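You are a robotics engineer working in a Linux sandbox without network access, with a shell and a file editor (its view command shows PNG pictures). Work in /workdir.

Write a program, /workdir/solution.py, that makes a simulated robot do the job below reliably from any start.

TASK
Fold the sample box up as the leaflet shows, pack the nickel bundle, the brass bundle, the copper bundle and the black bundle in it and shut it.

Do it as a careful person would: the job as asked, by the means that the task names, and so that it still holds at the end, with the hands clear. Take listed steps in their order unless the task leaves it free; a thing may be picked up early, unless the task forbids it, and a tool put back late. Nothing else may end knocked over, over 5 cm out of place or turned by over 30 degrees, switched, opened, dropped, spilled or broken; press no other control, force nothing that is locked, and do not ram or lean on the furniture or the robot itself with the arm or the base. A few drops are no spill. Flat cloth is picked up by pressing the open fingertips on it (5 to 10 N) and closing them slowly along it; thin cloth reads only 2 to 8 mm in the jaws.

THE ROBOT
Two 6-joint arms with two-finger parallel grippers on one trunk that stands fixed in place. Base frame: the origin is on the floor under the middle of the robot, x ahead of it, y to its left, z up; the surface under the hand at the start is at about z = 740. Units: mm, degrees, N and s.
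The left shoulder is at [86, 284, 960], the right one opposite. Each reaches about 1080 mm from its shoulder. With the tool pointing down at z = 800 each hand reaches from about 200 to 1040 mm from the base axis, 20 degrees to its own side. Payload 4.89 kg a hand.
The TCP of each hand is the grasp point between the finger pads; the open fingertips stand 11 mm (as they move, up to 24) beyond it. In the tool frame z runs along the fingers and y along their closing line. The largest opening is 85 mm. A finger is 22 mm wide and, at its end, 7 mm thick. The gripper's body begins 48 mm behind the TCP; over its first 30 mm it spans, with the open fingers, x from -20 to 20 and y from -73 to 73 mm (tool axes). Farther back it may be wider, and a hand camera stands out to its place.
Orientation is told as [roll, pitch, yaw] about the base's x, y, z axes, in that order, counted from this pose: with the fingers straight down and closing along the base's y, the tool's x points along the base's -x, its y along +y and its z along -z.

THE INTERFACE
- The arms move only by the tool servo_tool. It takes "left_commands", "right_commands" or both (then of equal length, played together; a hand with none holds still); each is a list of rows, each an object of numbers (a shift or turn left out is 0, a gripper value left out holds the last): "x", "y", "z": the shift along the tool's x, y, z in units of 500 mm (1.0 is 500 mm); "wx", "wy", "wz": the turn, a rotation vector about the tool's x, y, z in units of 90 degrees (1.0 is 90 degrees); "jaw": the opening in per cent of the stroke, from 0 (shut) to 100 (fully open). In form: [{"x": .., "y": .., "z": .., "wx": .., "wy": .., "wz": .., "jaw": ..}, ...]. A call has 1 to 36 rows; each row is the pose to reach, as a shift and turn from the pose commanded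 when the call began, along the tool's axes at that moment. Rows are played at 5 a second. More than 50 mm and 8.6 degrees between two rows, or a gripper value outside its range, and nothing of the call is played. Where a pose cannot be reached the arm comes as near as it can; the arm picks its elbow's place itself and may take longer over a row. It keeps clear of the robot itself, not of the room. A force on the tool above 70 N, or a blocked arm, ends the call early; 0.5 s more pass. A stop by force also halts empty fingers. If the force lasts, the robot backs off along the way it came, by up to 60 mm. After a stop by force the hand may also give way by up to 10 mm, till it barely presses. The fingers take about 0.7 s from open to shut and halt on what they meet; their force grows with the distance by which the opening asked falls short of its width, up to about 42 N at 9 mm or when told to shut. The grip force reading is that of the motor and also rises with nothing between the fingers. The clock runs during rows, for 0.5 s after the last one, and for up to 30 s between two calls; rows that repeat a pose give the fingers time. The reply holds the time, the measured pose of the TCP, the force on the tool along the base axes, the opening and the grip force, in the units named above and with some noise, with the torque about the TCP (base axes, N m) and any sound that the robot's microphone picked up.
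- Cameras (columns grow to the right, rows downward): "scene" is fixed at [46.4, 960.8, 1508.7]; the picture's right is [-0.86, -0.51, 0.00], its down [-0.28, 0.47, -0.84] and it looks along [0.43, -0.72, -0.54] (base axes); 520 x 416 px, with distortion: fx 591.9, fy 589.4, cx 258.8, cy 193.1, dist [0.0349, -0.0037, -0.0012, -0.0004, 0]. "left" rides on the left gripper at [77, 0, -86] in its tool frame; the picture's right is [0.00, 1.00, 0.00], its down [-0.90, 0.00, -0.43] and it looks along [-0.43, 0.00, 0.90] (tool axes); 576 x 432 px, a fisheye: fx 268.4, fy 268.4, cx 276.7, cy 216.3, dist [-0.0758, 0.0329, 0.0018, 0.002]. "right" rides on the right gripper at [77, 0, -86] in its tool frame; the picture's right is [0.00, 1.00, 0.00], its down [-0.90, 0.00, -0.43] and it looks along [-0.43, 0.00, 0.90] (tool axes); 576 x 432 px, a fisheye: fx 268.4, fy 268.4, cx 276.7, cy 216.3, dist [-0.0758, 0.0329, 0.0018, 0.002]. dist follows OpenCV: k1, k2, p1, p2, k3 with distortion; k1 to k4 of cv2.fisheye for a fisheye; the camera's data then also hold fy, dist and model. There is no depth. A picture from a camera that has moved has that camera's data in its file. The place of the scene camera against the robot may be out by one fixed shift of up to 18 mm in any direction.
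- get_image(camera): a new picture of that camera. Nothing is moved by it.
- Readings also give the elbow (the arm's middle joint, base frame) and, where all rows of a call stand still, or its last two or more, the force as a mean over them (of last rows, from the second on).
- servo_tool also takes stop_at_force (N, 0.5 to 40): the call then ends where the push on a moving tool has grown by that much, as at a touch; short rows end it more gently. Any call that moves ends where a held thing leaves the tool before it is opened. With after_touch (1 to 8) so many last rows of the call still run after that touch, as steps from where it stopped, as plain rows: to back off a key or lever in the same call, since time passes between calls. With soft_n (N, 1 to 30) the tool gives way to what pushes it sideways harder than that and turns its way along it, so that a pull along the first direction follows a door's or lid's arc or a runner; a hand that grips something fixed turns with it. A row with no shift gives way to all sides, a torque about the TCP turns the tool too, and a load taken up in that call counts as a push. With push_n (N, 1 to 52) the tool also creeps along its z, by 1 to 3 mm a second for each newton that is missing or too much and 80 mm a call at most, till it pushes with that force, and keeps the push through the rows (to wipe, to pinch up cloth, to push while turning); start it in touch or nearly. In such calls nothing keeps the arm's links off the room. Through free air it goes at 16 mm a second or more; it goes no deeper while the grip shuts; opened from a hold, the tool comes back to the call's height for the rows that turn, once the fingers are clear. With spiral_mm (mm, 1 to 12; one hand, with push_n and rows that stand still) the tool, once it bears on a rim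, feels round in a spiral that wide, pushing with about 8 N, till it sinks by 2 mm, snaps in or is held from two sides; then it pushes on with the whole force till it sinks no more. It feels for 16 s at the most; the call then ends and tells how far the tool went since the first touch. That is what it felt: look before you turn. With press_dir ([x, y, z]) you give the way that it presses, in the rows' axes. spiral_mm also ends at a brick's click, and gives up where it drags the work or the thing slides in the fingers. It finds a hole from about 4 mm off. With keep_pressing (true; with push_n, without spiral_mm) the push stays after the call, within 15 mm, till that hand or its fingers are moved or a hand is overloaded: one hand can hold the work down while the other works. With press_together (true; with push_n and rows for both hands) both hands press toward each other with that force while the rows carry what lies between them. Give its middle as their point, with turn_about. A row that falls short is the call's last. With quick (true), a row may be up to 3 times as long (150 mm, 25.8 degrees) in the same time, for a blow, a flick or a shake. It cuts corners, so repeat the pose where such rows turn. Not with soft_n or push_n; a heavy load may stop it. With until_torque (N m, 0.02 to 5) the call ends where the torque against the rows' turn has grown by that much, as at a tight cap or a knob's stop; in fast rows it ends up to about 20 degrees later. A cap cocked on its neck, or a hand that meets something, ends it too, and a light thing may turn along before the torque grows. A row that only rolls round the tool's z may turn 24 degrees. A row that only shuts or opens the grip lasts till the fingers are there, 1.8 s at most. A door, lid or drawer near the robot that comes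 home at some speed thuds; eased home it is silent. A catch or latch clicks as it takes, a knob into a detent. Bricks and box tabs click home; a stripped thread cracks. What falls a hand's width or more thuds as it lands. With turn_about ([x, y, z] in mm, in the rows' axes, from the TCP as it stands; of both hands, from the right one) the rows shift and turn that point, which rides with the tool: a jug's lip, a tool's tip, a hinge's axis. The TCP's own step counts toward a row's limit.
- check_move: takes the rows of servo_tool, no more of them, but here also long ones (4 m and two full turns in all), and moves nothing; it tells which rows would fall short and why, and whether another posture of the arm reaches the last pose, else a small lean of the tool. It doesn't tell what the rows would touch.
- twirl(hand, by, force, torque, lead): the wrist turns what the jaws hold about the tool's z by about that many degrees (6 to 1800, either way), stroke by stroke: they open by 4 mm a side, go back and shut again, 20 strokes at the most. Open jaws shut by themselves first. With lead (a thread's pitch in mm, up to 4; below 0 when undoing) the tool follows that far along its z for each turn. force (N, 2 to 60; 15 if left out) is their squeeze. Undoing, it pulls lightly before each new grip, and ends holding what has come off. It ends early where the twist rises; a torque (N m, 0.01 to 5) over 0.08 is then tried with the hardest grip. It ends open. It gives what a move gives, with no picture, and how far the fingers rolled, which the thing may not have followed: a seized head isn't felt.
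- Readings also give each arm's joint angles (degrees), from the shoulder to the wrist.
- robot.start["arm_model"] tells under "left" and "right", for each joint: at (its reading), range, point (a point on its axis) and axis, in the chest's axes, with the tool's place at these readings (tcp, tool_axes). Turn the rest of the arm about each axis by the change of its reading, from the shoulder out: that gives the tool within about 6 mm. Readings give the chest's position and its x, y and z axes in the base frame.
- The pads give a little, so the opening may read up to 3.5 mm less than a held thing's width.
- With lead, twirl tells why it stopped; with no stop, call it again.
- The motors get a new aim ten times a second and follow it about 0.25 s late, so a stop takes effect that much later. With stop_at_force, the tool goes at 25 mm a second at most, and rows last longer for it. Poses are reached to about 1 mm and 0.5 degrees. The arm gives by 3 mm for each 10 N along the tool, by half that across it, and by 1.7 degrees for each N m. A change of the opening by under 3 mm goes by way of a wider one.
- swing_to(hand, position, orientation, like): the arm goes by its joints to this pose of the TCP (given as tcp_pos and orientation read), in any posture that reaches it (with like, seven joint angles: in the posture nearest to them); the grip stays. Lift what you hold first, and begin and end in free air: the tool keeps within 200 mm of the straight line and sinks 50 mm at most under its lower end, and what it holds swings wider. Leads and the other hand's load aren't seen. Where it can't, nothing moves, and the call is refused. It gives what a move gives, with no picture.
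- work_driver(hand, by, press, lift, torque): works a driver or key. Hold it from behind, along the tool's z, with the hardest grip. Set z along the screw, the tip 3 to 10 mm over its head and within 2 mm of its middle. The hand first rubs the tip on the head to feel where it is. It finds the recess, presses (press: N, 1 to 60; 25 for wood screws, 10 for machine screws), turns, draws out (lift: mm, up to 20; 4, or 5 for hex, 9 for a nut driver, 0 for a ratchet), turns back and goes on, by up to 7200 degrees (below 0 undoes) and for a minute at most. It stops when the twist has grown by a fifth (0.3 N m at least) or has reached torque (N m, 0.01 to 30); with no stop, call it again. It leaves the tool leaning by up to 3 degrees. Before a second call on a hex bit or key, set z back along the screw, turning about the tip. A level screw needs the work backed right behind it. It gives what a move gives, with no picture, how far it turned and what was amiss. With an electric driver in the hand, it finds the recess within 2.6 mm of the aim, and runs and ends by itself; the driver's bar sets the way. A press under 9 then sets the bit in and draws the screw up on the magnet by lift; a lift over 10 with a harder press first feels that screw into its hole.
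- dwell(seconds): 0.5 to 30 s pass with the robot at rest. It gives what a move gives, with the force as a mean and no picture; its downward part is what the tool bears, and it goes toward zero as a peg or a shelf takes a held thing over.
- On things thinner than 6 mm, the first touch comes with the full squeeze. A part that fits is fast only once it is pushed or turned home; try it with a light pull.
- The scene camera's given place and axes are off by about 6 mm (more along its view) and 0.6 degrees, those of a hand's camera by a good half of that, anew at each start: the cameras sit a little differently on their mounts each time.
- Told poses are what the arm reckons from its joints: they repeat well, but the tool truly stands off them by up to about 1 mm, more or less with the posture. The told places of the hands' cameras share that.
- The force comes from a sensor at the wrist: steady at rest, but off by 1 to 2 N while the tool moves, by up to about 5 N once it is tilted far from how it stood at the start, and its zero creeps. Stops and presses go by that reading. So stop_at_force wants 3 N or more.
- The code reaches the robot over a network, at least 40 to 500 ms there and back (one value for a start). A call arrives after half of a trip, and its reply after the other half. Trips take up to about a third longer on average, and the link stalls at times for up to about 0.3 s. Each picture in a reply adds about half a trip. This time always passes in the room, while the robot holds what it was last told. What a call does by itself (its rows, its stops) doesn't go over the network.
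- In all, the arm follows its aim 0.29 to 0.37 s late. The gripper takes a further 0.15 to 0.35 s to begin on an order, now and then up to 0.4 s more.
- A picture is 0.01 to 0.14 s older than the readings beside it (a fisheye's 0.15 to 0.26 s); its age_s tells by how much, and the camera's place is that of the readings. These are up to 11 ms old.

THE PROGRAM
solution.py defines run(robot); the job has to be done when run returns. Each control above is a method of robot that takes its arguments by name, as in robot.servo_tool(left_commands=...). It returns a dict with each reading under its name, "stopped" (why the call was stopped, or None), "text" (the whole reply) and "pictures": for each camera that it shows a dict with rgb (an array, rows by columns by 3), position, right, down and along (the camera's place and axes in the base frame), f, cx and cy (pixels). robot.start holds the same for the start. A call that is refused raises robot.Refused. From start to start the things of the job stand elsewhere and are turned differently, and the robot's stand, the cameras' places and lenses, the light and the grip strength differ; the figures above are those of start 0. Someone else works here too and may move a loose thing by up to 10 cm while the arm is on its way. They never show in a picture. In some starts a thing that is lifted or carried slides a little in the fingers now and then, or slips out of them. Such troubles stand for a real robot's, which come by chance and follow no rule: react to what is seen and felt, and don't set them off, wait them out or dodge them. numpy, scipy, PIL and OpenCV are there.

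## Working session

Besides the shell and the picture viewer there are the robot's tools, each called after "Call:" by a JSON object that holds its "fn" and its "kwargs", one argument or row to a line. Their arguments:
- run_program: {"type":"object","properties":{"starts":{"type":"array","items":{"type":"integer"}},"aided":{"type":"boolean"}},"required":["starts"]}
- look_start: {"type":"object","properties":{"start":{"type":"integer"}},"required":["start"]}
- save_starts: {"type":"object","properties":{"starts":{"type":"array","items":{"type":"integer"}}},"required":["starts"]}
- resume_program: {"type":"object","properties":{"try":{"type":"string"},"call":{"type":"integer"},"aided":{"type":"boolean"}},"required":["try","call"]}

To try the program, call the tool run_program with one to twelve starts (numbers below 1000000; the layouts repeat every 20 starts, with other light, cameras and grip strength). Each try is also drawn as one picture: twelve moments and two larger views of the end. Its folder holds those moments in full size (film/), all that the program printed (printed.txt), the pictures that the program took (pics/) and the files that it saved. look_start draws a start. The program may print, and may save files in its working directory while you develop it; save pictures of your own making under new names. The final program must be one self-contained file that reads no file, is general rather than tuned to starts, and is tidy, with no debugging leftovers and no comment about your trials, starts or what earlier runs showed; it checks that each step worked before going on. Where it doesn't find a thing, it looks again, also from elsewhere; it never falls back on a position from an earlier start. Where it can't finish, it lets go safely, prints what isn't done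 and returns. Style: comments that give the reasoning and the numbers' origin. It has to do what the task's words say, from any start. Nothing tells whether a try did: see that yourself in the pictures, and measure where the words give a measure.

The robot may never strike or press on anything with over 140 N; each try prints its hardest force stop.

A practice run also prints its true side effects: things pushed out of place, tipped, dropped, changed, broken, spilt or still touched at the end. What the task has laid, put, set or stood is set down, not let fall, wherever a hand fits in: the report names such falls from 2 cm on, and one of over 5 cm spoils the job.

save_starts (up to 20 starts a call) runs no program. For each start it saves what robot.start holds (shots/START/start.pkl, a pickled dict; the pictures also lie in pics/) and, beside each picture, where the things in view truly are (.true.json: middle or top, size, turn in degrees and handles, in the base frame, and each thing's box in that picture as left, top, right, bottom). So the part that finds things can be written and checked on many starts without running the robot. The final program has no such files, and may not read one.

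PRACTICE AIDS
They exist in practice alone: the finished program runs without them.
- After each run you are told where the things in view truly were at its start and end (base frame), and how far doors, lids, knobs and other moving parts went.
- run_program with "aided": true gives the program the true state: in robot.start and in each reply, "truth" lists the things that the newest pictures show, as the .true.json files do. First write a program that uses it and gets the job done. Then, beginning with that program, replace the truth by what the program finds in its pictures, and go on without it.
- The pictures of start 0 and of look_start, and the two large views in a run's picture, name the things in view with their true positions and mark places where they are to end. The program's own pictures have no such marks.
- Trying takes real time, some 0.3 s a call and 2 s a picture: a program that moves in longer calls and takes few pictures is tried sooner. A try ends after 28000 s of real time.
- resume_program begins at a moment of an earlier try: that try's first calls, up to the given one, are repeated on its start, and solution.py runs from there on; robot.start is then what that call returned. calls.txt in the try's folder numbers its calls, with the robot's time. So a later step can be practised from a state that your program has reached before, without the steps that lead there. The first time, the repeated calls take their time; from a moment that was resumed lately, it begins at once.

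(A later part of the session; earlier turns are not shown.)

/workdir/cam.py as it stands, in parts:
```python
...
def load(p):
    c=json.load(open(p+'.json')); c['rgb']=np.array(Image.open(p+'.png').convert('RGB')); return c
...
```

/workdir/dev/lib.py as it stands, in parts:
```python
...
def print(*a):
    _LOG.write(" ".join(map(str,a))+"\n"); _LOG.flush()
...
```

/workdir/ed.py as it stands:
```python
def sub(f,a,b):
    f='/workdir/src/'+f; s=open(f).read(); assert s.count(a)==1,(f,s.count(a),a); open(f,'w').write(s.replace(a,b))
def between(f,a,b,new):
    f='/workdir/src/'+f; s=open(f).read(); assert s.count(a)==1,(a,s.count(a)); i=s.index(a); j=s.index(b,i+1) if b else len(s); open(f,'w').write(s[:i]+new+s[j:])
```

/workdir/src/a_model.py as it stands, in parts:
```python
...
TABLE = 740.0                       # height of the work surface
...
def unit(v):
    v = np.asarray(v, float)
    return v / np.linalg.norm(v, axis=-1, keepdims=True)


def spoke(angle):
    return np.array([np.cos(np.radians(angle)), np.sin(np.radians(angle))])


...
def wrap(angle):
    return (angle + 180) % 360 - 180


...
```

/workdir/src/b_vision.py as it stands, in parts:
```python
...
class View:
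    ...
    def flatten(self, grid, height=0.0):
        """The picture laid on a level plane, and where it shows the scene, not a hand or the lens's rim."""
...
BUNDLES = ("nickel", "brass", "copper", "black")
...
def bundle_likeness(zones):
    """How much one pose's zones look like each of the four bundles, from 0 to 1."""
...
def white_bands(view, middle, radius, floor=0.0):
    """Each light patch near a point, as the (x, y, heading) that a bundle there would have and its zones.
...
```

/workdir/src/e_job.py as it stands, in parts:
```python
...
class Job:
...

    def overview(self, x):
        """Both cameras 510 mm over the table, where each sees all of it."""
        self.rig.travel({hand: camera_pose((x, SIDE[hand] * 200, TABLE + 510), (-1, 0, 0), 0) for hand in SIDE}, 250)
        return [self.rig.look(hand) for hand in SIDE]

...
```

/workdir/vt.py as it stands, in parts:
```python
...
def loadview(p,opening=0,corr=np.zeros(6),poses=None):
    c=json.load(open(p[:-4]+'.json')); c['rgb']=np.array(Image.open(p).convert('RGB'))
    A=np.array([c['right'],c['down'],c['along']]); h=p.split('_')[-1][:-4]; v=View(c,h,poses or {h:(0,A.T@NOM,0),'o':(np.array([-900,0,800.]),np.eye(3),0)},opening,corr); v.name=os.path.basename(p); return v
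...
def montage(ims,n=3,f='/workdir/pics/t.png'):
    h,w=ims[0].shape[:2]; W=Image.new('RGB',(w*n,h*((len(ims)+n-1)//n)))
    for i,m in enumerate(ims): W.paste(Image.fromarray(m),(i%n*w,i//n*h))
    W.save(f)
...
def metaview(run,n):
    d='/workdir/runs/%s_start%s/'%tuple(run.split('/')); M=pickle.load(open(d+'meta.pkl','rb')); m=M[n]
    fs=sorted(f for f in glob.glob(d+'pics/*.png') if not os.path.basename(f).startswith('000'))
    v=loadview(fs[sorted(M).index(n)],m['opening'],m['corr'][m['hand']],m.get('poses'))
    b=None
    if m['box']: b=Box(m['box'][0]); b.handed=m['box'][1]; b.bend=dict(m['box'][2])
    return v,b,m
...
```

```bash
cd /workdir && for f in vt.py t6.py t12.py t13.py mk S P moved.py ed.py; do echo "#### $f"; cat $f; done; ls runs | tail -30; du -sh runs
```

```text
#### vt.py
import sys,glob,json,os,time
exec(''.join(open('/workdir/src/'+f).read() for f in('a_model.py','b_vision.py')))
from PIL import Image
np.set_printoptions(precision=2,suppress=True,linewidth=180)
NOM=np.array([[0,1,0],[-.9026,0,-.4306],[-.4306,0,.9026]])
def loadview(p,opening=0,corr=np.zeros(6),poses=None):
    c=json.load(open(p[:-4]+'.json')); c['rgb']=np.array(Image.open(p).convert('RGB'))
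    A=np.array([c['right'],c['down'],c['along']]); h=p.split('_')[-1][:-4]; v=View(c,h,poses or {h:(0,A.T@NOM,0),'o':(np.array([-900,0,800.]),np.eye(3),0)},opening,corr); v.name=os.path.basename(p); return v
def overlay(view,box,half=260,cell=0.8,mid=(0,55,0),height=0):
    g=Grid(box.point(mid),half,cell); rgb,seen=view.flatten(g,height); im=(rgb*(0.4+0.6*seen[...,None])).astype(np.uint8).copy()
    for c in box.faces()[1::2]:
        cv2.polylines(im,[np.round((view.cast(c,height)-g.corner)/cell*8).astype(np.int32)],True,(0,0,255),1,cv2.LINE_AA,3)
    return im
def montage(ims,n=3,f='/workdir/pics/t.png'):
    h,w=ims[0].shape[:2]; W=Image.new('RGB',(w*n,h*((len(ims)+n-1)//n)))
    for i,m in enumerate(ims): W.paste(Image.fromarray(m),(i%n*w,i//n*h))
    W.save(f)
import pickle
def metaview(run,n):
    d='/workdir/runs/%s_start%s/'%tuple(run.split('/')); M=pickle.load(open(d+'meta.pkl','rb')); m=M[n]
    fs=sorted(f for f in glob.glob(d+'pics/*.png') if not os.path.basename(f).startswith('000'))
    v=loadview(fs[sorted(M).index(n)],m['opening'],m['corr'][m['hand']],m.get('poses'))
    b=None
    if m['box']: b=Box(m['box'][0]); b.handed=m['box'][1]; b.bend=dict(m['box'][2])
    return v,b,m
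def truebox(b,m): return b.changed(m['place'],m['bend'])
#### t6.py
from vt import *
import pickle
from lay import things
src=open('src/b_vision.py').read(); src=src[src.index('def find_bundles'):].replace("    return {BUNDLES[b]: places[p]","    DBG[:]=places,gains\n    return {BUNDLES[b]: np.r_[places[p],gains[p,b]]"); DBG=[]; exec(src)
def patch(v,c,h,txt):
    class G:
        def points(s,z):
            a,b=np.meshgrid(np.arange(-80,80,.9),np.arange(-55,55,.9)); p=c+a[...,None]*spoke(h)+b[...,None]*spoke(h+90); return np.dstack([p,a*0+749])
    r,s=v.flatten(G(),9); im=(r*(0.6+0.4*s[...,None])).astype(np.uint8).copy(); cv2.putText(im,txt,(2,14),0,0.45,(255,255,0)); return im
ims=[]
S=[(i,loadview('shots/%d/pics/000_%s.png'%(i,h),85)) for i in range(20) for h in('left','right')]+[(i,loadview(p)) for i in(13,0,17) for p in sorted(glob.glob('runs/030_start%d/pics/00[23]*.png'%i))]
for i,v in S:
    T=things(i); find_bundles([v],np.array([560,0]),350); cs=[np.array(T[n+' bundle']['centre'][:2]) for n in BUNDLES]
    for p,g in zip(*DBG):
        if g.max()>0.3 and min(np.linalg.norm(p[:2]-c) for c in cs)>20: ims.append(patch(v,p[:2],p[2],'FP %d %.2f'%(i,g.max())))
    for k,c in enumerate(cs):
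        if unit(v.eye-[*c,740])[2]>0.8 and v.flatten(Grid(c,20,10),9)[1].all():
            g=max([g[k] for p,g in zip(*DBG) if np.linalg.norm(p[:2]-c)<20]+[0])
            if g<0.4: ims.append(patch(v,c,T[BUNDLES[k]+' bundle']['yaw']+90,'low %d %.2f'%(i,g)))
montage(ims,8)
#### t12.py
from vt import *
for r in sys.argv[1:]:
    M=pickle.load(open('runs/%s_start%s/meta.pkl'%tuple(r.split('/')),'rb'))
    ks=[k for k,m in M.items() if m['where'][-1]=='pack'][1::2]+[k for k,m in M.items() if m['where'][-2:] in(['raise_back_wall','inspect'],['shut_lid','inspect'])][:2]
    print(r,end=' ')
    for n in ks:
        v,b,m=metaview(r,n)
        print('|',*['%d,%d,%d'%(*b.local([*p[:2],TABLE])[:2],wrap(2*(p[2]-b.place[2]))/2) for p in bundles_in_tray(v,b)],end=' ')
    print()
#### t13.py
from vt import *
from multiprocessing import Pool
def one(a):
    r,ns=a; vs=[metaview(r,n) for n in ns]; m=vs[0][2]
    if len(ns)==2: f=find_bundles([v[0] for v in vs],np.array([520,0]),400); names=BUNDLES
    else:
        p=m['poses'][m['hand']][0]; nm=min(BUNDLES,key=lambda n:np.linalg.norm(m['T'][n]['centre'][:2]-p[:2])); f=find_bundles([vs[0][0]],p,130); names=[nm]
    o=[]
    for n in names:
        t=m['T'][n]
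        if n not in f: o.append((len(ns),n,r,ns,None)); continue
        d=f[n][:2]-t['centre'][:2]; o.append((len(ns),n,r,ns,[d@spoke(t['yaw']+90),d@spoke(t['yaw']),wrap(2*(f[n][2]-t['yaw']-90))/2]))
    return o
jobs=[]
for d in sorted(sum([glob.glob('runs/%s_start*'%r) for r in sys.argv[1:]],[])):
    r=d[5:].replace('_start','/'); M=pickle.load(open(d+'/meta.pkl','rb')); ks=sorted(M)
    if not M[ks[0]].get('place') is None:
        jobs.append((r,ks[:2])); jobs+=[(r,[k]) for k in ks if M[k]['where'][-1]=='find']
t=time.time(); R=sum(Pool(2).map(one,jobs),[]); print(time.time()-t,[r[:4] for r in R if r[4] is None])
for k in sorted({r[:2] for r in R}):
    A=np.array([r[4] for r in R if r[:2]==k and r[4]]); print(k,len(A),'rms',np.sqrt((A**2).mean(0)),'max',abs(A).max(0))
#### mk
#!/bin/bash
# mk [final] | mk [-r RUN/START STEP] [-u UNTIL] [extra.py]
cd /workdir/src; R=None; U=99
if [ "$1" = final ]; then cat [a-e]_*.py > ../solution.py; exit; fi
if [ "$1" = -r ]; then d=/workdir/runs/${2%/*}_start${2#*/}; R="('$d/state.pkl',$3)"; echo $d; python -c "import pickle;print('call',pickle.load(open('$d/state.pkl','rb'))[$3][0])"; shift 3; fi
if [ "$1" = -u ]; then U=$2; shift 2; fi
(cat [a-e]_*.py; echo "RESUME=$R; UNTIL=$U"; cat z_dev.py "$@") > ../solution.py; python -m pyflakes ../solution.py 2>/dev/null; python -m py_compile ../solution.py
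#### S
#!/bin/bash
# S RUN : hitches and ends
for d in runs/$1_start*; do echo "--- $d"; awk '/^== step/{s=$3} /^!!|^== DONE|^== end|  move/{print s": "substr($0,1,330)}' $d/log.txt; done
#### P
#!/bin/bash
# P RUN/START STEP [maxlines] : the log of one step
sed -n "/^== step $2 /,/^== step $(($2+1)) /p" runs/${1%/*}_start${1#*/}/log.txt | sed 's/stopped in row/row/; s/; the commanded.*//; s/out of reach, approached as far as the arm can/OOR/' | cut -c1-${W:-175} | head -${3:-60}
#### moved.py
import re,glob,sys,numpy as np
for f in sorted(sum([glob.glob('runs/%s_start*/log.txt'%r) for r in sys.argv[1:]],[])):
    last={}; out=[]; step=0
    for l in open(f):
        if l.startswith('== step'): step=int(l.split()[2])
        for n,x,y in re.findall(r'(box|nickel|brass|copper|black)=(-?\d+),(-?\d+)',l):
            p=np.array([int(x),int(y)])
            if n in last and np.linalg.norm(p-last[n])>9 and not (n!='box' and step==15+['nickel','brass','copper','black'].index(n)) and not (n=='box' and 'make_room' in l) and step<19:
                out.append('%s s%d %s %s'%(n,step,l.split()[0],p-last[n]))
            last[n]=p
    if out: print(f[5:-8],out)
#### ed.py
def sub(f,a,b):
    f='/workdir/src/'+f; s=open(f).read(); assert s.count(a)==1,(f,s.count(a),a); open(f,'w').write(s.replace(a,b))
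def between(f,a,b,new):
    f='/workdir/src/'+f; s=open(f).read(); assert s.count(a)==1,(a,s.count(a)); i=s.index(a); j=s.index(b,i+1) if b else len(s); open(f,'w').write(s[:i]+new+s[j:])
030_start17
031_start0
031_start14
031_start17
032_start0
032_start14
032_start17
032_start2
032_start3
032_start5
033_start1
033_start10
033_start14
033_start17
033_start18
033_start3
033_start5
033_start6
037_start18
037_start23
037_start24
037_start27
037_start28
037_start29
037_start31
037_start32
037_start33
037_start35
037_start36
037_start39
685M	runs
```

```bash
cd /workdir && cp -r src src_037 && cat > t14.py <<'E'
from vt import *
ims=[]
for r in sys.argv[1:]:
    M=pickle.load(open('runs/%s_start%s/meta.pkl'%tuple(r.split('/')),'rb'))
    ks=[k for k in sorted(M) if M[k]['where'][-1]=='find'][:1]
    for k in ks:
        v,b,m=metaview(r,k); ims.append(v.picture['rgb'])
montage(ims,2)
E
python t14.py 037/23 037/28 037/27 037/29
```

```text
(no output)
```

View /workdir/pics/t.png

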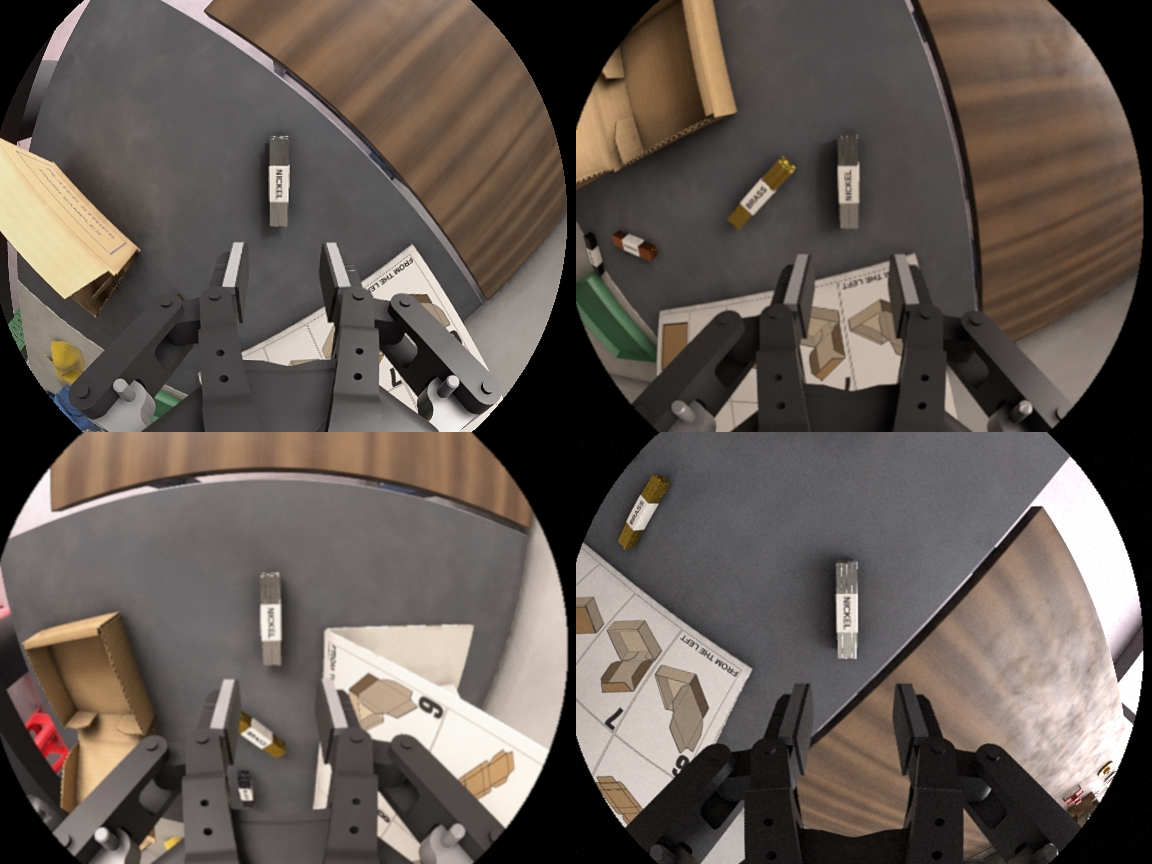

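```bash
cd /workdir && cat lay.py | head -30; cat > cand.py <<'E'
from vt import *
from multiprocessing import Pool
def one(a):
    kind,r,n=a
    if kind=='shot':
        v=loadview('shots/%d/pics/000_%s.png'%(r,n),85)
        T={}
        for f in glob.glob('shots/%d/pics/000_*.true.json'%r):
            j=json.load(open(f)); j=j if isinstance(j,list) else j.get('things',j)
            for t in j: T[t['name']]=t
        T={b:T.get(b+' bundle') for b in BUNDLES}; mid,rad=np.array([520,0]),400
    else:
        v,b,m=metaview(r,n); T=m['T']
        mid,rad=(np.array([520,0]),400) if kind=='over' else (m['poses'][m['hand']][0][:2],130)
    out=[]
    for p,z in white_bands(v,mid,rad):
        lab=None; err=None
        for k,bn in enumerate(BUNDLES):
            t=T.get(bn)
            if t and np.linalg.norm(p[:2]-t['centre'][:2])<20:
                d=p[:2]-t['centre'][:2]; lab=k; err=[d@spoke(t['yaw']+90),d@spoke(t['yaw']),wrap(2*(p[2]-t['yaw']-90))/2]
        out.append(dict(kind=kind,r=r,n=n,p=p,z=z,lab=lab,err=err,up=unit(v.eye-[*p[:2],TABLE])[2],T={k:t and t['centre'] for k,t in T.items()}))
    return out
jobs=[('shot',int(os.path.basename(d)),h) for d in glob.glob('shots/*') for h in('left','right')]
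for d in sorted(sum([glob.glob('runs/%s_start*'%r) for r in sys.argv[1:]],[])):
    r=d[5:].replace('_start','/'); M=pickle.load(open(d+'/meta.pkl','rb')); ks=sorted(M)
    if M[ks[0]].get('place') is None: continue
    jobs+=[('over',r,k) for k in ks if 'overview' in M[k]['where']]+[('hover',r,k) for k in ks if M[k]['where'][-1]=='find']
t=time.time(); R=sum(Pool(2).map(one,jobs),[]); pickle.dump(R,open('cand.pkl','wb')); print(len(jobs),len(R),time.time()-t)
E
python cand.py 033 037
```

```text
import json,glob,numpy as np,cv2,pickle
from PIL import Image
from cam import *
half=[(0,-160),(26,-160),(26,-163),(58,-163),(58,-160),(71,-160),(73,-119),(77.5,-112),(77.5,-69),(79.5,-69),(79.5,-120),(108,-120),(118,-100),(120,-66),(120,66),(118,97),(108,117),(79.5,117),(79.5,69),(77,69),(77,112),(72,112),(72,120),(95,130),(107.5,157),(107.5,222),(72,234),(72,240),(67,240),(55,276),(0,276)]
OUT=np.array(half+[(-x,y) for x,y in half[::-1]])
def things(i):
    T={}
    for f in glob.glob('shots/%d/pics/*.true.json'%i):
        for t in json.load(open(f))['things']: T[t['name']]=t
    return T
def R2(a): a=np.radians(a); return np.array([[np.cos(a),-np.sin(a)],[np.sin(a),np.cos(a)]])
if __name__=='__main__':
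  W=Image.new('RGB',(4*450,5*330))
  for i in range(20):
    T=things(i); acc=None
    ims=[]
    for c in('scene','left','right'):
        C=load('shots/%d/pics/000_%s'%(i,c)); ims.append(plane(C,(0,0,740),(0,-1,0),(1,0,0),(-450,450),(120,780),0.5))
    im=ims[0].copy()
    px=lambda P:np.c_[(-P[:,1]+450)*.5,(780-P[:,0])*.5].round().astype(np.int32)
    b=T['sample box']; cv2.polylines(im,[px(OUT@R2(b['yaw']).T+b['centre'][:2])],True,(255,0,0),1)
    for n in('nickel','brass','copper','black'):
        t=T[n+' bundle']; cv2.polylines(im,[px(np.array([(-8.5,-43),(8.5,-43),(8.5,43),(-8.5,43)])@R2(t['yaw']).T+t['centre'][:2])],True,(0,255,0),1)
    cv2.putText(im,str(i),(5,25),0,0.9,(255,255,0),2)
    W.paste(Image.fromarray(im),(i%4*450,i//4*330))
  W.save('pics/t.png')
457 19620 524.1006731987
```

```bash
cd /workdir && cat > t15.py <<'E'
from vt import *
R=pickle.load(open('cand.pkl','rb'))
R=[c for c in R if not(c['r']=='037/18' and c['kind']!='shot' and 0)]
def ev(f,show=True):
    G=np.array([f(c['z']) for c in R])*np.array([c['up'] for c in R])[:,None]
    for kind in('hover','over','shot'):
        for k,nm in enumerate(BUNDLES):
            best={}
            for c,g in zip(R,G):
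                if c['kind']==kind and c['lab']==k and c['up']>(0.9 if kind=='hover' else 0.75): key=(c['r'],c['n']); best[key]=max(best.get(key,0),g[k])
            v=np.sort(list(best.values())); 
            fp=sorted([(round(g[k],2),c['r'],c['n']) for c,g in zip(R,G) if c['kind']==kind and c['lab']!=k and all(t is not None for t in c['T'].values())],key=lambda a:-a[0])
            print(kind,nm,len(v),'low',v[:6],'med %.2f'%np.median(v),'| FP',[a[0] for a in fp[:6]],fp[0][1:])
    return G
if __name__=='__main__': ev(bundle_likeness)
E
python t15.py
```

```text
hover nickel 50 low [0. 0. 0. 0. 0. 0.] med 0.03 | FP [np.float64(0.39), np.float64(0.36), np.float64(0.36), np.float64(0.36), np.float64(0.36), np.float64(0.36)] ('037/31', 260)
hover brass 12 low [0.89 0.91 0.92 0.92 0.92 0.93] med 0.93 | FP [np.float64(0.49), np.float64(0.43), np.float64(0.42), np.float64(0.4), np.float64(0.39), np.float64(0.38)] ('037/32', 254)
hover copper 12 low [0.75 0.81 0.84 0.87 0.87 0.88] med 0.89 | FP [np.float64(0.44), np.float64(0.43), np.float64(0.43), np.float64(0.43), np.float64(0.42), np.float64(0.42)] ('037/32', 238)
hover black 13 low [0.83 0.92 0.93 0.93 0.93 0.94] med 0.94 | FP [np.float64(0.38), np.float64(0.37), np.float64(0.37), np.float64(0.36), np.float64(0.36), np.float64(0.36)] ('033/14', 221)
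over nickel 126 low [0. 0. 0. 0. 0. 0.] med 0.79 | FP [np.float64(0.58), np.float64(0.58), np.float64(0.55), np.float64(0.54), np.float64(0.54), np.float64(0.54)] ('037/32', 293)
over brass 148 low [0. 0. 0. 0. 0. 0.] med 0.81 | FP [np.float64(0.48), np.float64(0.46), np.float64(0.46), np.float64(0.45), np.float64(0.45), np.float64(0.45)] ('037/27', 235)
over copper 146 low [0.15 0.25 0.25 0.27 0.32 0.34] med 0.77 | FP [np.float64(0.47), np.float64(0.46), np.float64(0.46), np.float64(0.44), np.float64(0.44), np.float64(0.44)] ('037/28', 311)
over black 164 low [0.27 0.28 0.29 0.3  0.31 0.32] med 0.81 | FP [np.float64(0.95), np.float64(0.95), np.float64(0.94), np.float64(0.93), np.float64(0.89), np.float64(0.87)] ('037/28', 272)
shot nickel 70 low [0.   0.   0.15 0.16 0.4  0.57] med 0.93 | FP [np.float64(0.55), np.float64(0.48), np.float64(0.47), np.float64(0.44), np.float64(0.42), np.float64(0.42)] (139, 'right')
shot brass 92 low [0.   0.   0.   0.3  0.33 0.46] med 0.81 | FP [np.float64(0.48), np.float64(0.47), np.float64(0.47), np.float64(0.46), np.float64(0.46), np.float64(0.46)] (148, 'right')
shot copper 75 low [0.   0.21 0.55 0.55 0.59 0.59] med 0.80 | FP [np.float64(0.56), np.float64(0.46), np.float64(0.45), np.float64(0.41), np.float64(0.41), np.float64(0.41)] (151, 'left')
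shot black 78 low [0.19 0.4  0.74 0.75 0.76 0.8 ] med 0.94 | FP [np.float64(0.7), np.float64(0.61), np.float64(0.58), np.float64(0.58), np.float64(0.57), np.float64(0.54)] (158, 'right')
```

```bash
cd /workdir && cat > t16.py <<'E'
from t15 import *
def getv(c):
    return loadview('shots/%d/pics/000_%s.png'%(c['r'],c['n']),85) if c['kind']=='shot' else metaview(c['r'],c['n'])[0]
def patch(v,c,h,txt):
    class G:
        def points(s,z):
            a,b=np.meshgrid(np.arange(-80,80,1.1),np.arange(-55,55,1.1)); p=c+a[...,None]*spoke(h)+b[...,None]*spoke(h+90); return np.dstack([p,a*0+749])
        def draw(s,p): return np.zeros((100,146))
    r,s=v.flatten(G(),9); im=(r*(0.6+0.4*s[...,None])).astype(np.uint8).copy(); cv2.putText(im,txt,(2,12),0,0.38,(255,255,0)); return im
def show(f,fpth=0.3,low=0.3,n=40):
    G=np.array([f(c['z']) for c in R])*np.array([c['up'] for c in R])[:,None]
    fp=[]; seen=set()
    for c,g in sorted(zip(R,G),key=lambda a:-a[1].max()):
        if g.max()<fpth: break
        if c['lab'] is None and all(t is not None for t in c['T'].values()):
            key=(c['r'],tuple(np.round(c['p'][:2]/40)))
            if key not in seen: seen.add(key); fp.append((c,g))
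    ims=[patch(getv(c),c['p'][:2],c['p'][2],'FP %s %s %.2f'%(c['r'],BUNDLES[g.argmax()][:2],g.max())) for c,g in fp[:n]]
    best={}
    for c,g in zip(R,G):
        if c['lab'] is not None and c['up']>0.8:
            key=(c['r'],c['n'],c['lab'])
            if key not in best or g[c['lab']]>best[key][1]: best[key]=(c,g[c['lab']])
    lo=[];seen=set()
    for c,g in sorted(best.values(),key=lambda a:a[1]):
        if g<low and (c['r'],c['lab'],c['kind']) not in seen: seen.add((c['r'],c['lab'],c['kind'])); lo.append((c,g))
    ims+=[patch(getv(c),c['p'][:2],c['p'][2],'lo %s %s %s %.2f'%(c['r'],c['kind'][0],BUNDLES[c['lab']][:2],g)) for c,g in lo[:n]]
    print(len(fp),len(lo)); montage(ims,8)
if __name__=='__main__': show(bundle_likeness)
E
python t16.py
```

```text
56 16
```

View /workdir/pics/t.png

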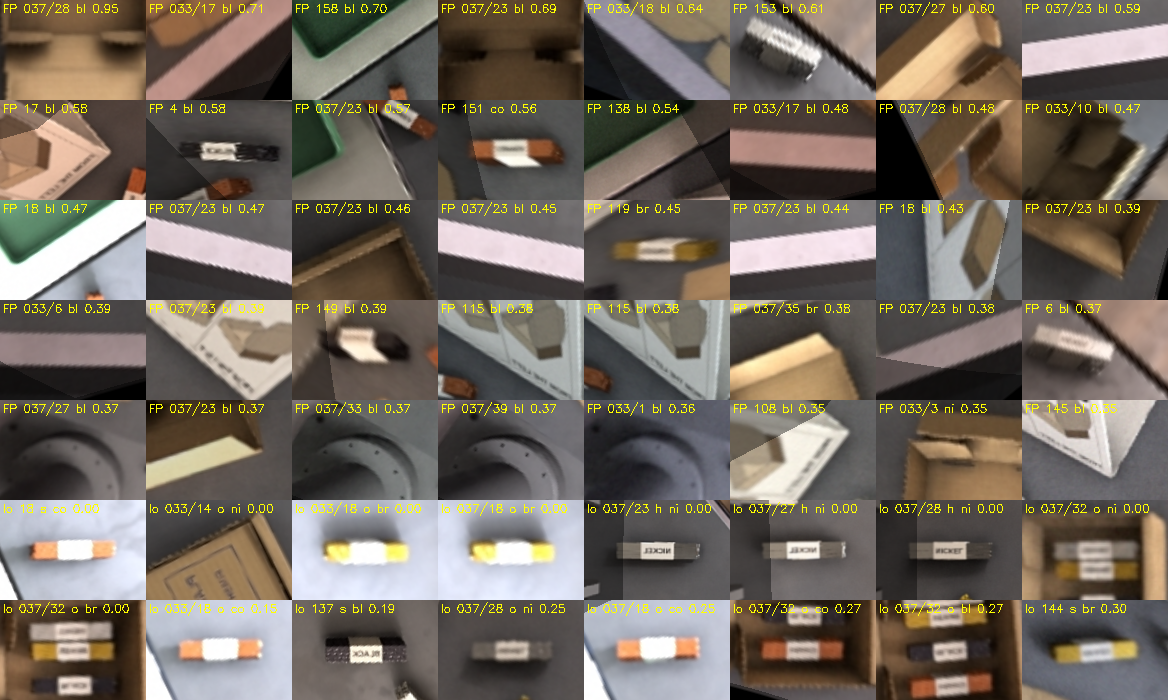

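```bash
cd /workdir && cat > t17.py <<'E'
from t15 import *
def feats(z):
    around = np.vstack([z[:, 0], z[:, 2], z[::4, 1]])
    unlike = np.sort(abs(around - around[:, None]).max(-1), axis=1)
    c = unlike[:, :6].sum(1).argmin(); table = around[c]
    band, ends = z[2, 1] - table, z[1:4:2, 1] - table
    fl=(z[2,::2]-table).min(1)
    return [band.min(),band.min()-ends.min(1).max(),band.min()-fl.max(),band.min()-fl.min(),abs(ends).max(1).min(),abs(ends[0]-ends[1]).max(),band[0]-band[2],unlike[c,:6].mean(),unlike[c,:9].mean(),unlike[c,:11].mean()]
names='band b-ends b-flmax b-flmin endsdiff ee warm un6 un9 un11'.split()
good=[c for c in R if c['lab'] is not None and c['up']>0.75 and c['r'] not in(18,'033/18','037/18','037/32') and abs(c['err'][0])<8 and abs(c['err'][2])<10]
for k,n in enumerate(BUNDLES):
    F=np.array([feats(c['z']) for c in good if c['lab']==k]); print(n,len(F),names)
    for q in(0,2,10,50,90,98,100): print('  ',q,np.percentile(F,q,axis=0))
fp=[c for c in R if c['lab'] is None and bundle_likeness(c['z']).max()*c['up']>0.3 and min(np.linalg.norm(c['p'][:2]-t[:2]) for t in c['T'].values() if t is not None)>60 and all(t is not None for t in c['T'].values())]
F=np.array([feats(c['z']) for c in fp]); print('FP',len(F))
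for q in(0,2,10,25,50,75,90,98,100): print('  ',q,np.percentile(F,q,axis=0))
E
python t17.py
```

```text
nickel 223 ['band', 'b-ends', 'b-flmax', 'b-flmin', 'endsdiff', 'ee', 'warm', 'un6', 'un9', 'un11']
   0 [ 0.43 -0.17  0.33  0.61  0.05  0.   -0.03  0.01  0.03  0.04]
   2 [ 0.46 -0.15  0.41  0.72  0.06  0.01 -0.01  0.02  0.03  0.04]
   10 [0.58 0.02 0.54 0.8  0.09 0.02 0.03 0.02 0.04 0.06]
   50 [0.71 0.38 0.72 1.08 0.36 0.07 0.07 0.03 0.06 0.12]
   90 [0.83 0.53 0.81 1.36 0.54 0.31 0.09 0.05 0.11 0.19]
   98 [0.87 0.58 0.84 1.47 0.64 0.37 0.1  0.07 0.13 0.23]
   100 [0.91 0.59 0.89 1.51 0.68 0.41 0.11 0.08 0.15 0.25]
brass 236 ['band', 'b-ends', 'b-flmax', 'b-flmin', 'endsdiff', 'ee', 'warm', 'un6', 'un9', 'un11']
   0 [ 0.21  0.33 -0.04  0.56  0.37  0.01 -0.02  0.01  0.03  0.05]
   2 [0.37 0.62 0.3  0.62 0.39 0.02 0.01 0.02 0.04 0.06]
   10 [0.5  0.87 0.41 0.7  0.43 0.04 0.04 0.03 0.06 0.08]
   50 [0.69 1.19 0.59 0.93 0.54 0.12 0.1  0.04 0.09 0.14]
   90 [0.81 1.36 0.72 1.18 0.74 0.39 0.12 0.06 0.12 0.22]
   98 [0.88 1.48 0.79 1.27 0.83 0.65 0.14 0.08 0.15 0.25]
   100 [0.97 1.76 0.88 1.34 0.93 1.09 0.21 0.1  0.21 0.37]
copper 184 ['band', 'b-ends', 'b-flmax', 'b-flmin', 'endsdiff', 'ee', 'warm', 'un6', 'un9', 'un11']
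   0 [ 0.33  0.35  0.29  0.57  0.34  0.01 -0.    0.02  0.03  0.04]
   2 [0.46 0.73 0.37 0.65 0.37 0.03 0.02 0.02 0.04 0.07]
   10 [0.57 0.85 0.5  0.77 0.39 0.04 0.06 0.03 0.05 0.09]
   50 [0.73 1.05 0.69 1.07 0.46 0.14 0.1  0.04 0.09 0.13]
   90 [0.84 1.29 0.79 1.28 0.56 0.33 0.12 0.06 0.13 0.21]
   98 [0.91 1.47 0.82 1.38 0.69 0.48 0.13 0.07 0.14 0.23]
   100 [0.94 1.51 0.86 1.45 0.81 0.8  0.14 0.08 0.2  0.32]
black 213 ['band', 'b-ends', 'b-flmax', 'b-flmin', 'endsdiff', 'ee', 'warm', 'un6', 'un9', 'un11']
   0 [ 0.5   0.68  0.29  0.55  0.18  0.01 -0.05  0.01  0.02  0.03]
   2 [ 0.56  1.01  0.36  0.59  0.28  0.01 -0.04  0.01  0.03  0.04]
   10 [0.62 1.09 0.51 0.69 0.38 0.03 0.05 0.02 0.05 0.07]
   50 [0.75 1.28 0.69 0.95 0.52 0.11 0.07 0.04 0.08 0.12]
   90 [0.86 1.47 0.8  1.25 0.69 0.28 0.09 0.06 0.13 0.19]
   98 [0.93 1.59 0.84 1.34 0.9  0.4  0.1  0.12 0.2  0.26]
   100 [0.95 1.75 0.87 1.41 0.99 0.81 0.11 0.14 0.24 0.3 ]
FP 98
   0 [ 0.15  0.09 -0.15 -0.12  0.15  0.01 -0.22  0.02  0.06  0.14]
   2 [ 0.16  0.17 -0.13 -0.1   0.16  0.01 -0.13  0.02  0.07  0.16]
   10 [ 0.18  0.23 -0.07  0.11  0.19  0.04 -0.06  0.04  0.11  0.19]
   25 [ 0.2   0.38 -0.01  0.27  0.23  0.11 -0.02  0.05  0.14  0.22]
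   50 [0.26 0.45 0.23 0.37 0.28 0.2  0.   0.09 0.22 0.34]
   75 [0.67 0.57 0.3  0.59 0.37 0.27 0.05 0.12 0.27 0.4 ]
   90 [0.79 0.66 0.52 0.68 0.47 0.36 0.12 0.15 0.32 0.44]
   98 [0.84 0.73 0.59 0.79 0.55 0.62 0.24 0.17 0.35 0.49]
   100 [1.12 0.79 0.61 0.94 0.57 0.64 0.29 0.18 0.39 0.68]
```

```bash
cd /workdir && python - <<'E'
from ed import *
between('b_vision.py','def bundle_likeness','def white_bands','''def bundle_likeness(zones):
    """How much one pose's zones look like each of the four bundles, from 0 to 1.

    The limits lie a little under the least that pictures of the bundles show: a band is 0.4 or more lighter
    (in log units) than the table and 0.3 than what is beside it, and 0.7 lighter than any end but nickel's.
    """
    around = np.vstack([zones[:, 0], zones[:, 2], zones[::4, 1]])
    unlike = np.sort(abs(around - around[:, None]).max(-1), axis=1)
    commonest = unlike[:, :6].sum(1).argmin()
    tones = zones - around[commonest]  # against the table
    band, beside, ends = tones[2, 1].min(), tones[2, ::2].min(1), tones[1:4:2, 1]
    over_ends = np.clip((band - ends.min(1).max() - 0.4) / 0.4, 0, 1)
    # With ends so striking, one side of the band may lie against something white.
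    apart = band - np.array([beside.max()] + 3 * [min(beside.max(), beside.min() + 0.35)])
    evidence = np.clip([(band - 0.15) / 0.25, (1.1 - abs(ends[0] - ends[1]).max()) / 0.6], 0, 1).prod()
    evidence *= np.clip((apart - 0.15) / 0.25, 0, 1) * [1, over_ends, over_ends, over_ends]
    # Plain table has to lie round it: in 10 of the 12 zones for nickel, which can be as grey as that, else in 7.
    evidence *= np.clip([(0.3 - unlike[commonest, :count].mean()) / 0.17 for count in (10, 7, 7, 7)], 0, 1)
    # The metals by their ends' tone: red over green, green over blue, lightness.
    red, green, blue = ends.mean(0)
    looks = np.array([red - green, green - blue, np.clip(green, -0.35, 0.15)])
    misfit = (looks - [[0.03, 0.08, 0.15], [0.2, 0.85, 0.1], [0.52, 0.45, 0], [0, 0, -0.35]]) * [2.5, 1.3, 2]
    return evidence * np.exp(-np.sum(misfit ** 2, axis=1))


''')
E
sed -i 's/fp=sorted(\[(round(g\[k\],2)/fp=sorted([(round(float(g[k]),2)/' t15.py; python t15.py; python t16.py
```

```text
hover nickel 50 low [0.93 0.94 0.94 0.94 0.94 0.94] med 0.95 | FP [0.66, 0.4, 0.39, 0.38, 0.38, 0.38] ('037/31', 246)
hover brass 12 low [0.93 0.93 0.93 0.93 0.93 0.93] med 0.93 | FP [0.49, 0.44, 0.44, 0.42, 0.4, 0.38] ('037/32', 254)
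hover copper 12 low [0.83 0.83 0.87 0.87 0.89 0.9 ] med 0.90 | FP [0.44, 0.43, 0.43, 0.42, 0.42, 0.41] ('037/32', 238)
hover black 13 low [0.92 0.93 0.93 0.93 0.93 0.94] med 0.94 | FP [0.19, 0.19, 0.18, 0.17, 0.17, 0.17] ('033/5', 268)
over nickel 126 low [0. 0. 0. 0. 0. 0.] med 0.83 | FP [0.88, 0.88, 0.88, 0.88, 0.88, 0.87] ('033/6', 353)
over brass 148 low [0.   0.   0.   0.   0.   0.03] med 0.82 | FP [0.48, 0.47, 0.46, 0.45, 0.45, 0.45] ('037/27', 235)
over copper 146 low [0.   0.01 0.01 0.01 0.03 0.05] med 0.75 | FP [0.47, 0.46, 0.45, 0.44, 0.44, 0.44] ('037/28', 311)
over black 164 low [0.03 0.17 0.17 0.18 0.18 0.18] med 0.80 | FP [0.43, 0.41, 0.4, 0.4, 0.37, 0.33] ('037/32', 336)
shot nickel 70 low [0.49 0.69 0.75 0.75 0.76 0.76] med 0.94 | FP [0.9, 0.79, 0.67, 0.67, 0.6, 0.6] (138, 'left')
shot brass 92 low [0.   0.   0.   0.09 0.18 0.24] med 0.82 | FP [0.48, 0.47, 0.47, 0.47, 0.46, 0.46] (148, 'right')
shot copper 75 low [0.   0.   0.45 0.48 0.56 0.57] med 0.77 | FP [0.59, 0.46, 0.44, 0.41, 0.41, 0.4] (151, 'left')
shot black 78 low [0.29 0.54 0.74 0.75 0.76 0.82] med 0.94 | FP [0.58, 0.49, 0.28, 0.26, 0.25, 0.22] (4, 'left')
71 14
```

View /workdir/pics/t.png

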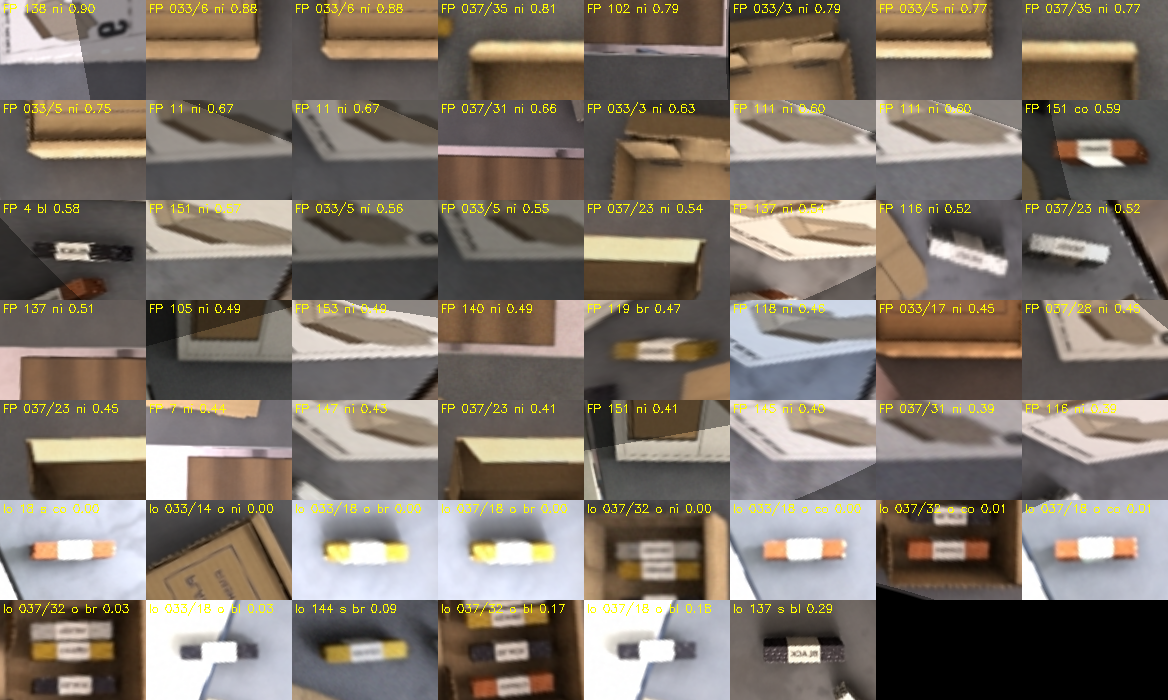

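```bash
cd /workdir && python - <<'E'
from ed import *
sub('b_vision.py','''    # With ends so striking, one side of the band may lie against something white.
    apart = band - np.array([beside.max()] + 3 * [min(beside.max(), beside.min() + 0.35)])
''','''    # A light strip, such as the leaflet's border, passes for nickel unless one asks that it ends. The other
    # metals are so striking that one side of their band may lie against something white.
    apart = band - np.array([max(*beside, *tones[::4, 1].min(1))] + 3 * [min(beside.max(), beside.min() + 0.35)])
''')
E
python t15.py; python t16.py
```

```text
hover nickel 50 low [0.93 0.94 0.94 0.94 0.94 0.94] med 0.95 | FP [0.4, 0.39, 0.38, 0.38, 0.38, 0.38] ('037/28', 324)
hover brass 12 low [0.93 0.93 0.93 0.93 0.93 0.93] med 0.93 | FP [0.49, 0.44, 0.44, 0.42, 0.4, 0.38] ('037/32', 254)
hover copper 12 low [0.83 0.83 0.87 0.87 0.89 0.9 ] med 0.90 | FP [0.44, 0.43, 0.43, 0.42, 0.42, 0.41] ('037/32', 238)
hover black 13 low [0.92 0.93 0.93 0.93 0.93 0.94] med 0.94 | FP [0.19, 0.19, 0.18, 0.17, 0.17, 0.17] ('033/5', 268)
over nickel 126 low [0. 0. 0. 0. 0. 0.] med 0.83 | FP [0.56, 0.53, 0.53, 0.52, 0.51, 0.51] ('037/28', 284)
over brass 148 low [0.   0.   0.   0.   0.   0.03] med 0.82 | FP [0.48, 0.47, 0.46, 0.45, 0.45, 0.45] ('037/27', 235)
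over copper 146 low [0.   0.01 0.01 0.01 0.03 0.05] med 0.75 | FP [0.47, 0.46, 0.45, 0.44, 0.44, 0.44] ('037/28', 311)
over black 164 low [0.03 0.17 0.17 0.18 0.18 0.18] med 0.80 | FP [0.43, 0.41, 0.4, 0.4, 0.37, 0.33] ('037/32', 336)
shot nickel 70 low [0.49 0.66 0.69 0.75 0.75 0.76] med 0.93 | FP [0.47, 0.43, 0.42, 0.42, 0.42, 0.41] (146, 'left')
shot brass 92 low [0.   0.   0.   0.09 0.18 0.24] med 0.82 | FP [0.48, 0.47, 0.47, 0.47, 0.46, 0.46] (148, 'right')
shot copper 75 low [0.   0.   0.45 0.48 0.56 0.57] med 0.77 | FP [0.59, 0.46, 0.44, 0.41, 0.41, 0.4] (151, 'left')
shot black 78 low [0.29 0.54 0.74 0.75 0.76 0.82] med 0.94 | FP [0.58, 0.49, 0.28, 0.26, 0.25, 0.22] (4, 'left')
12 14
```

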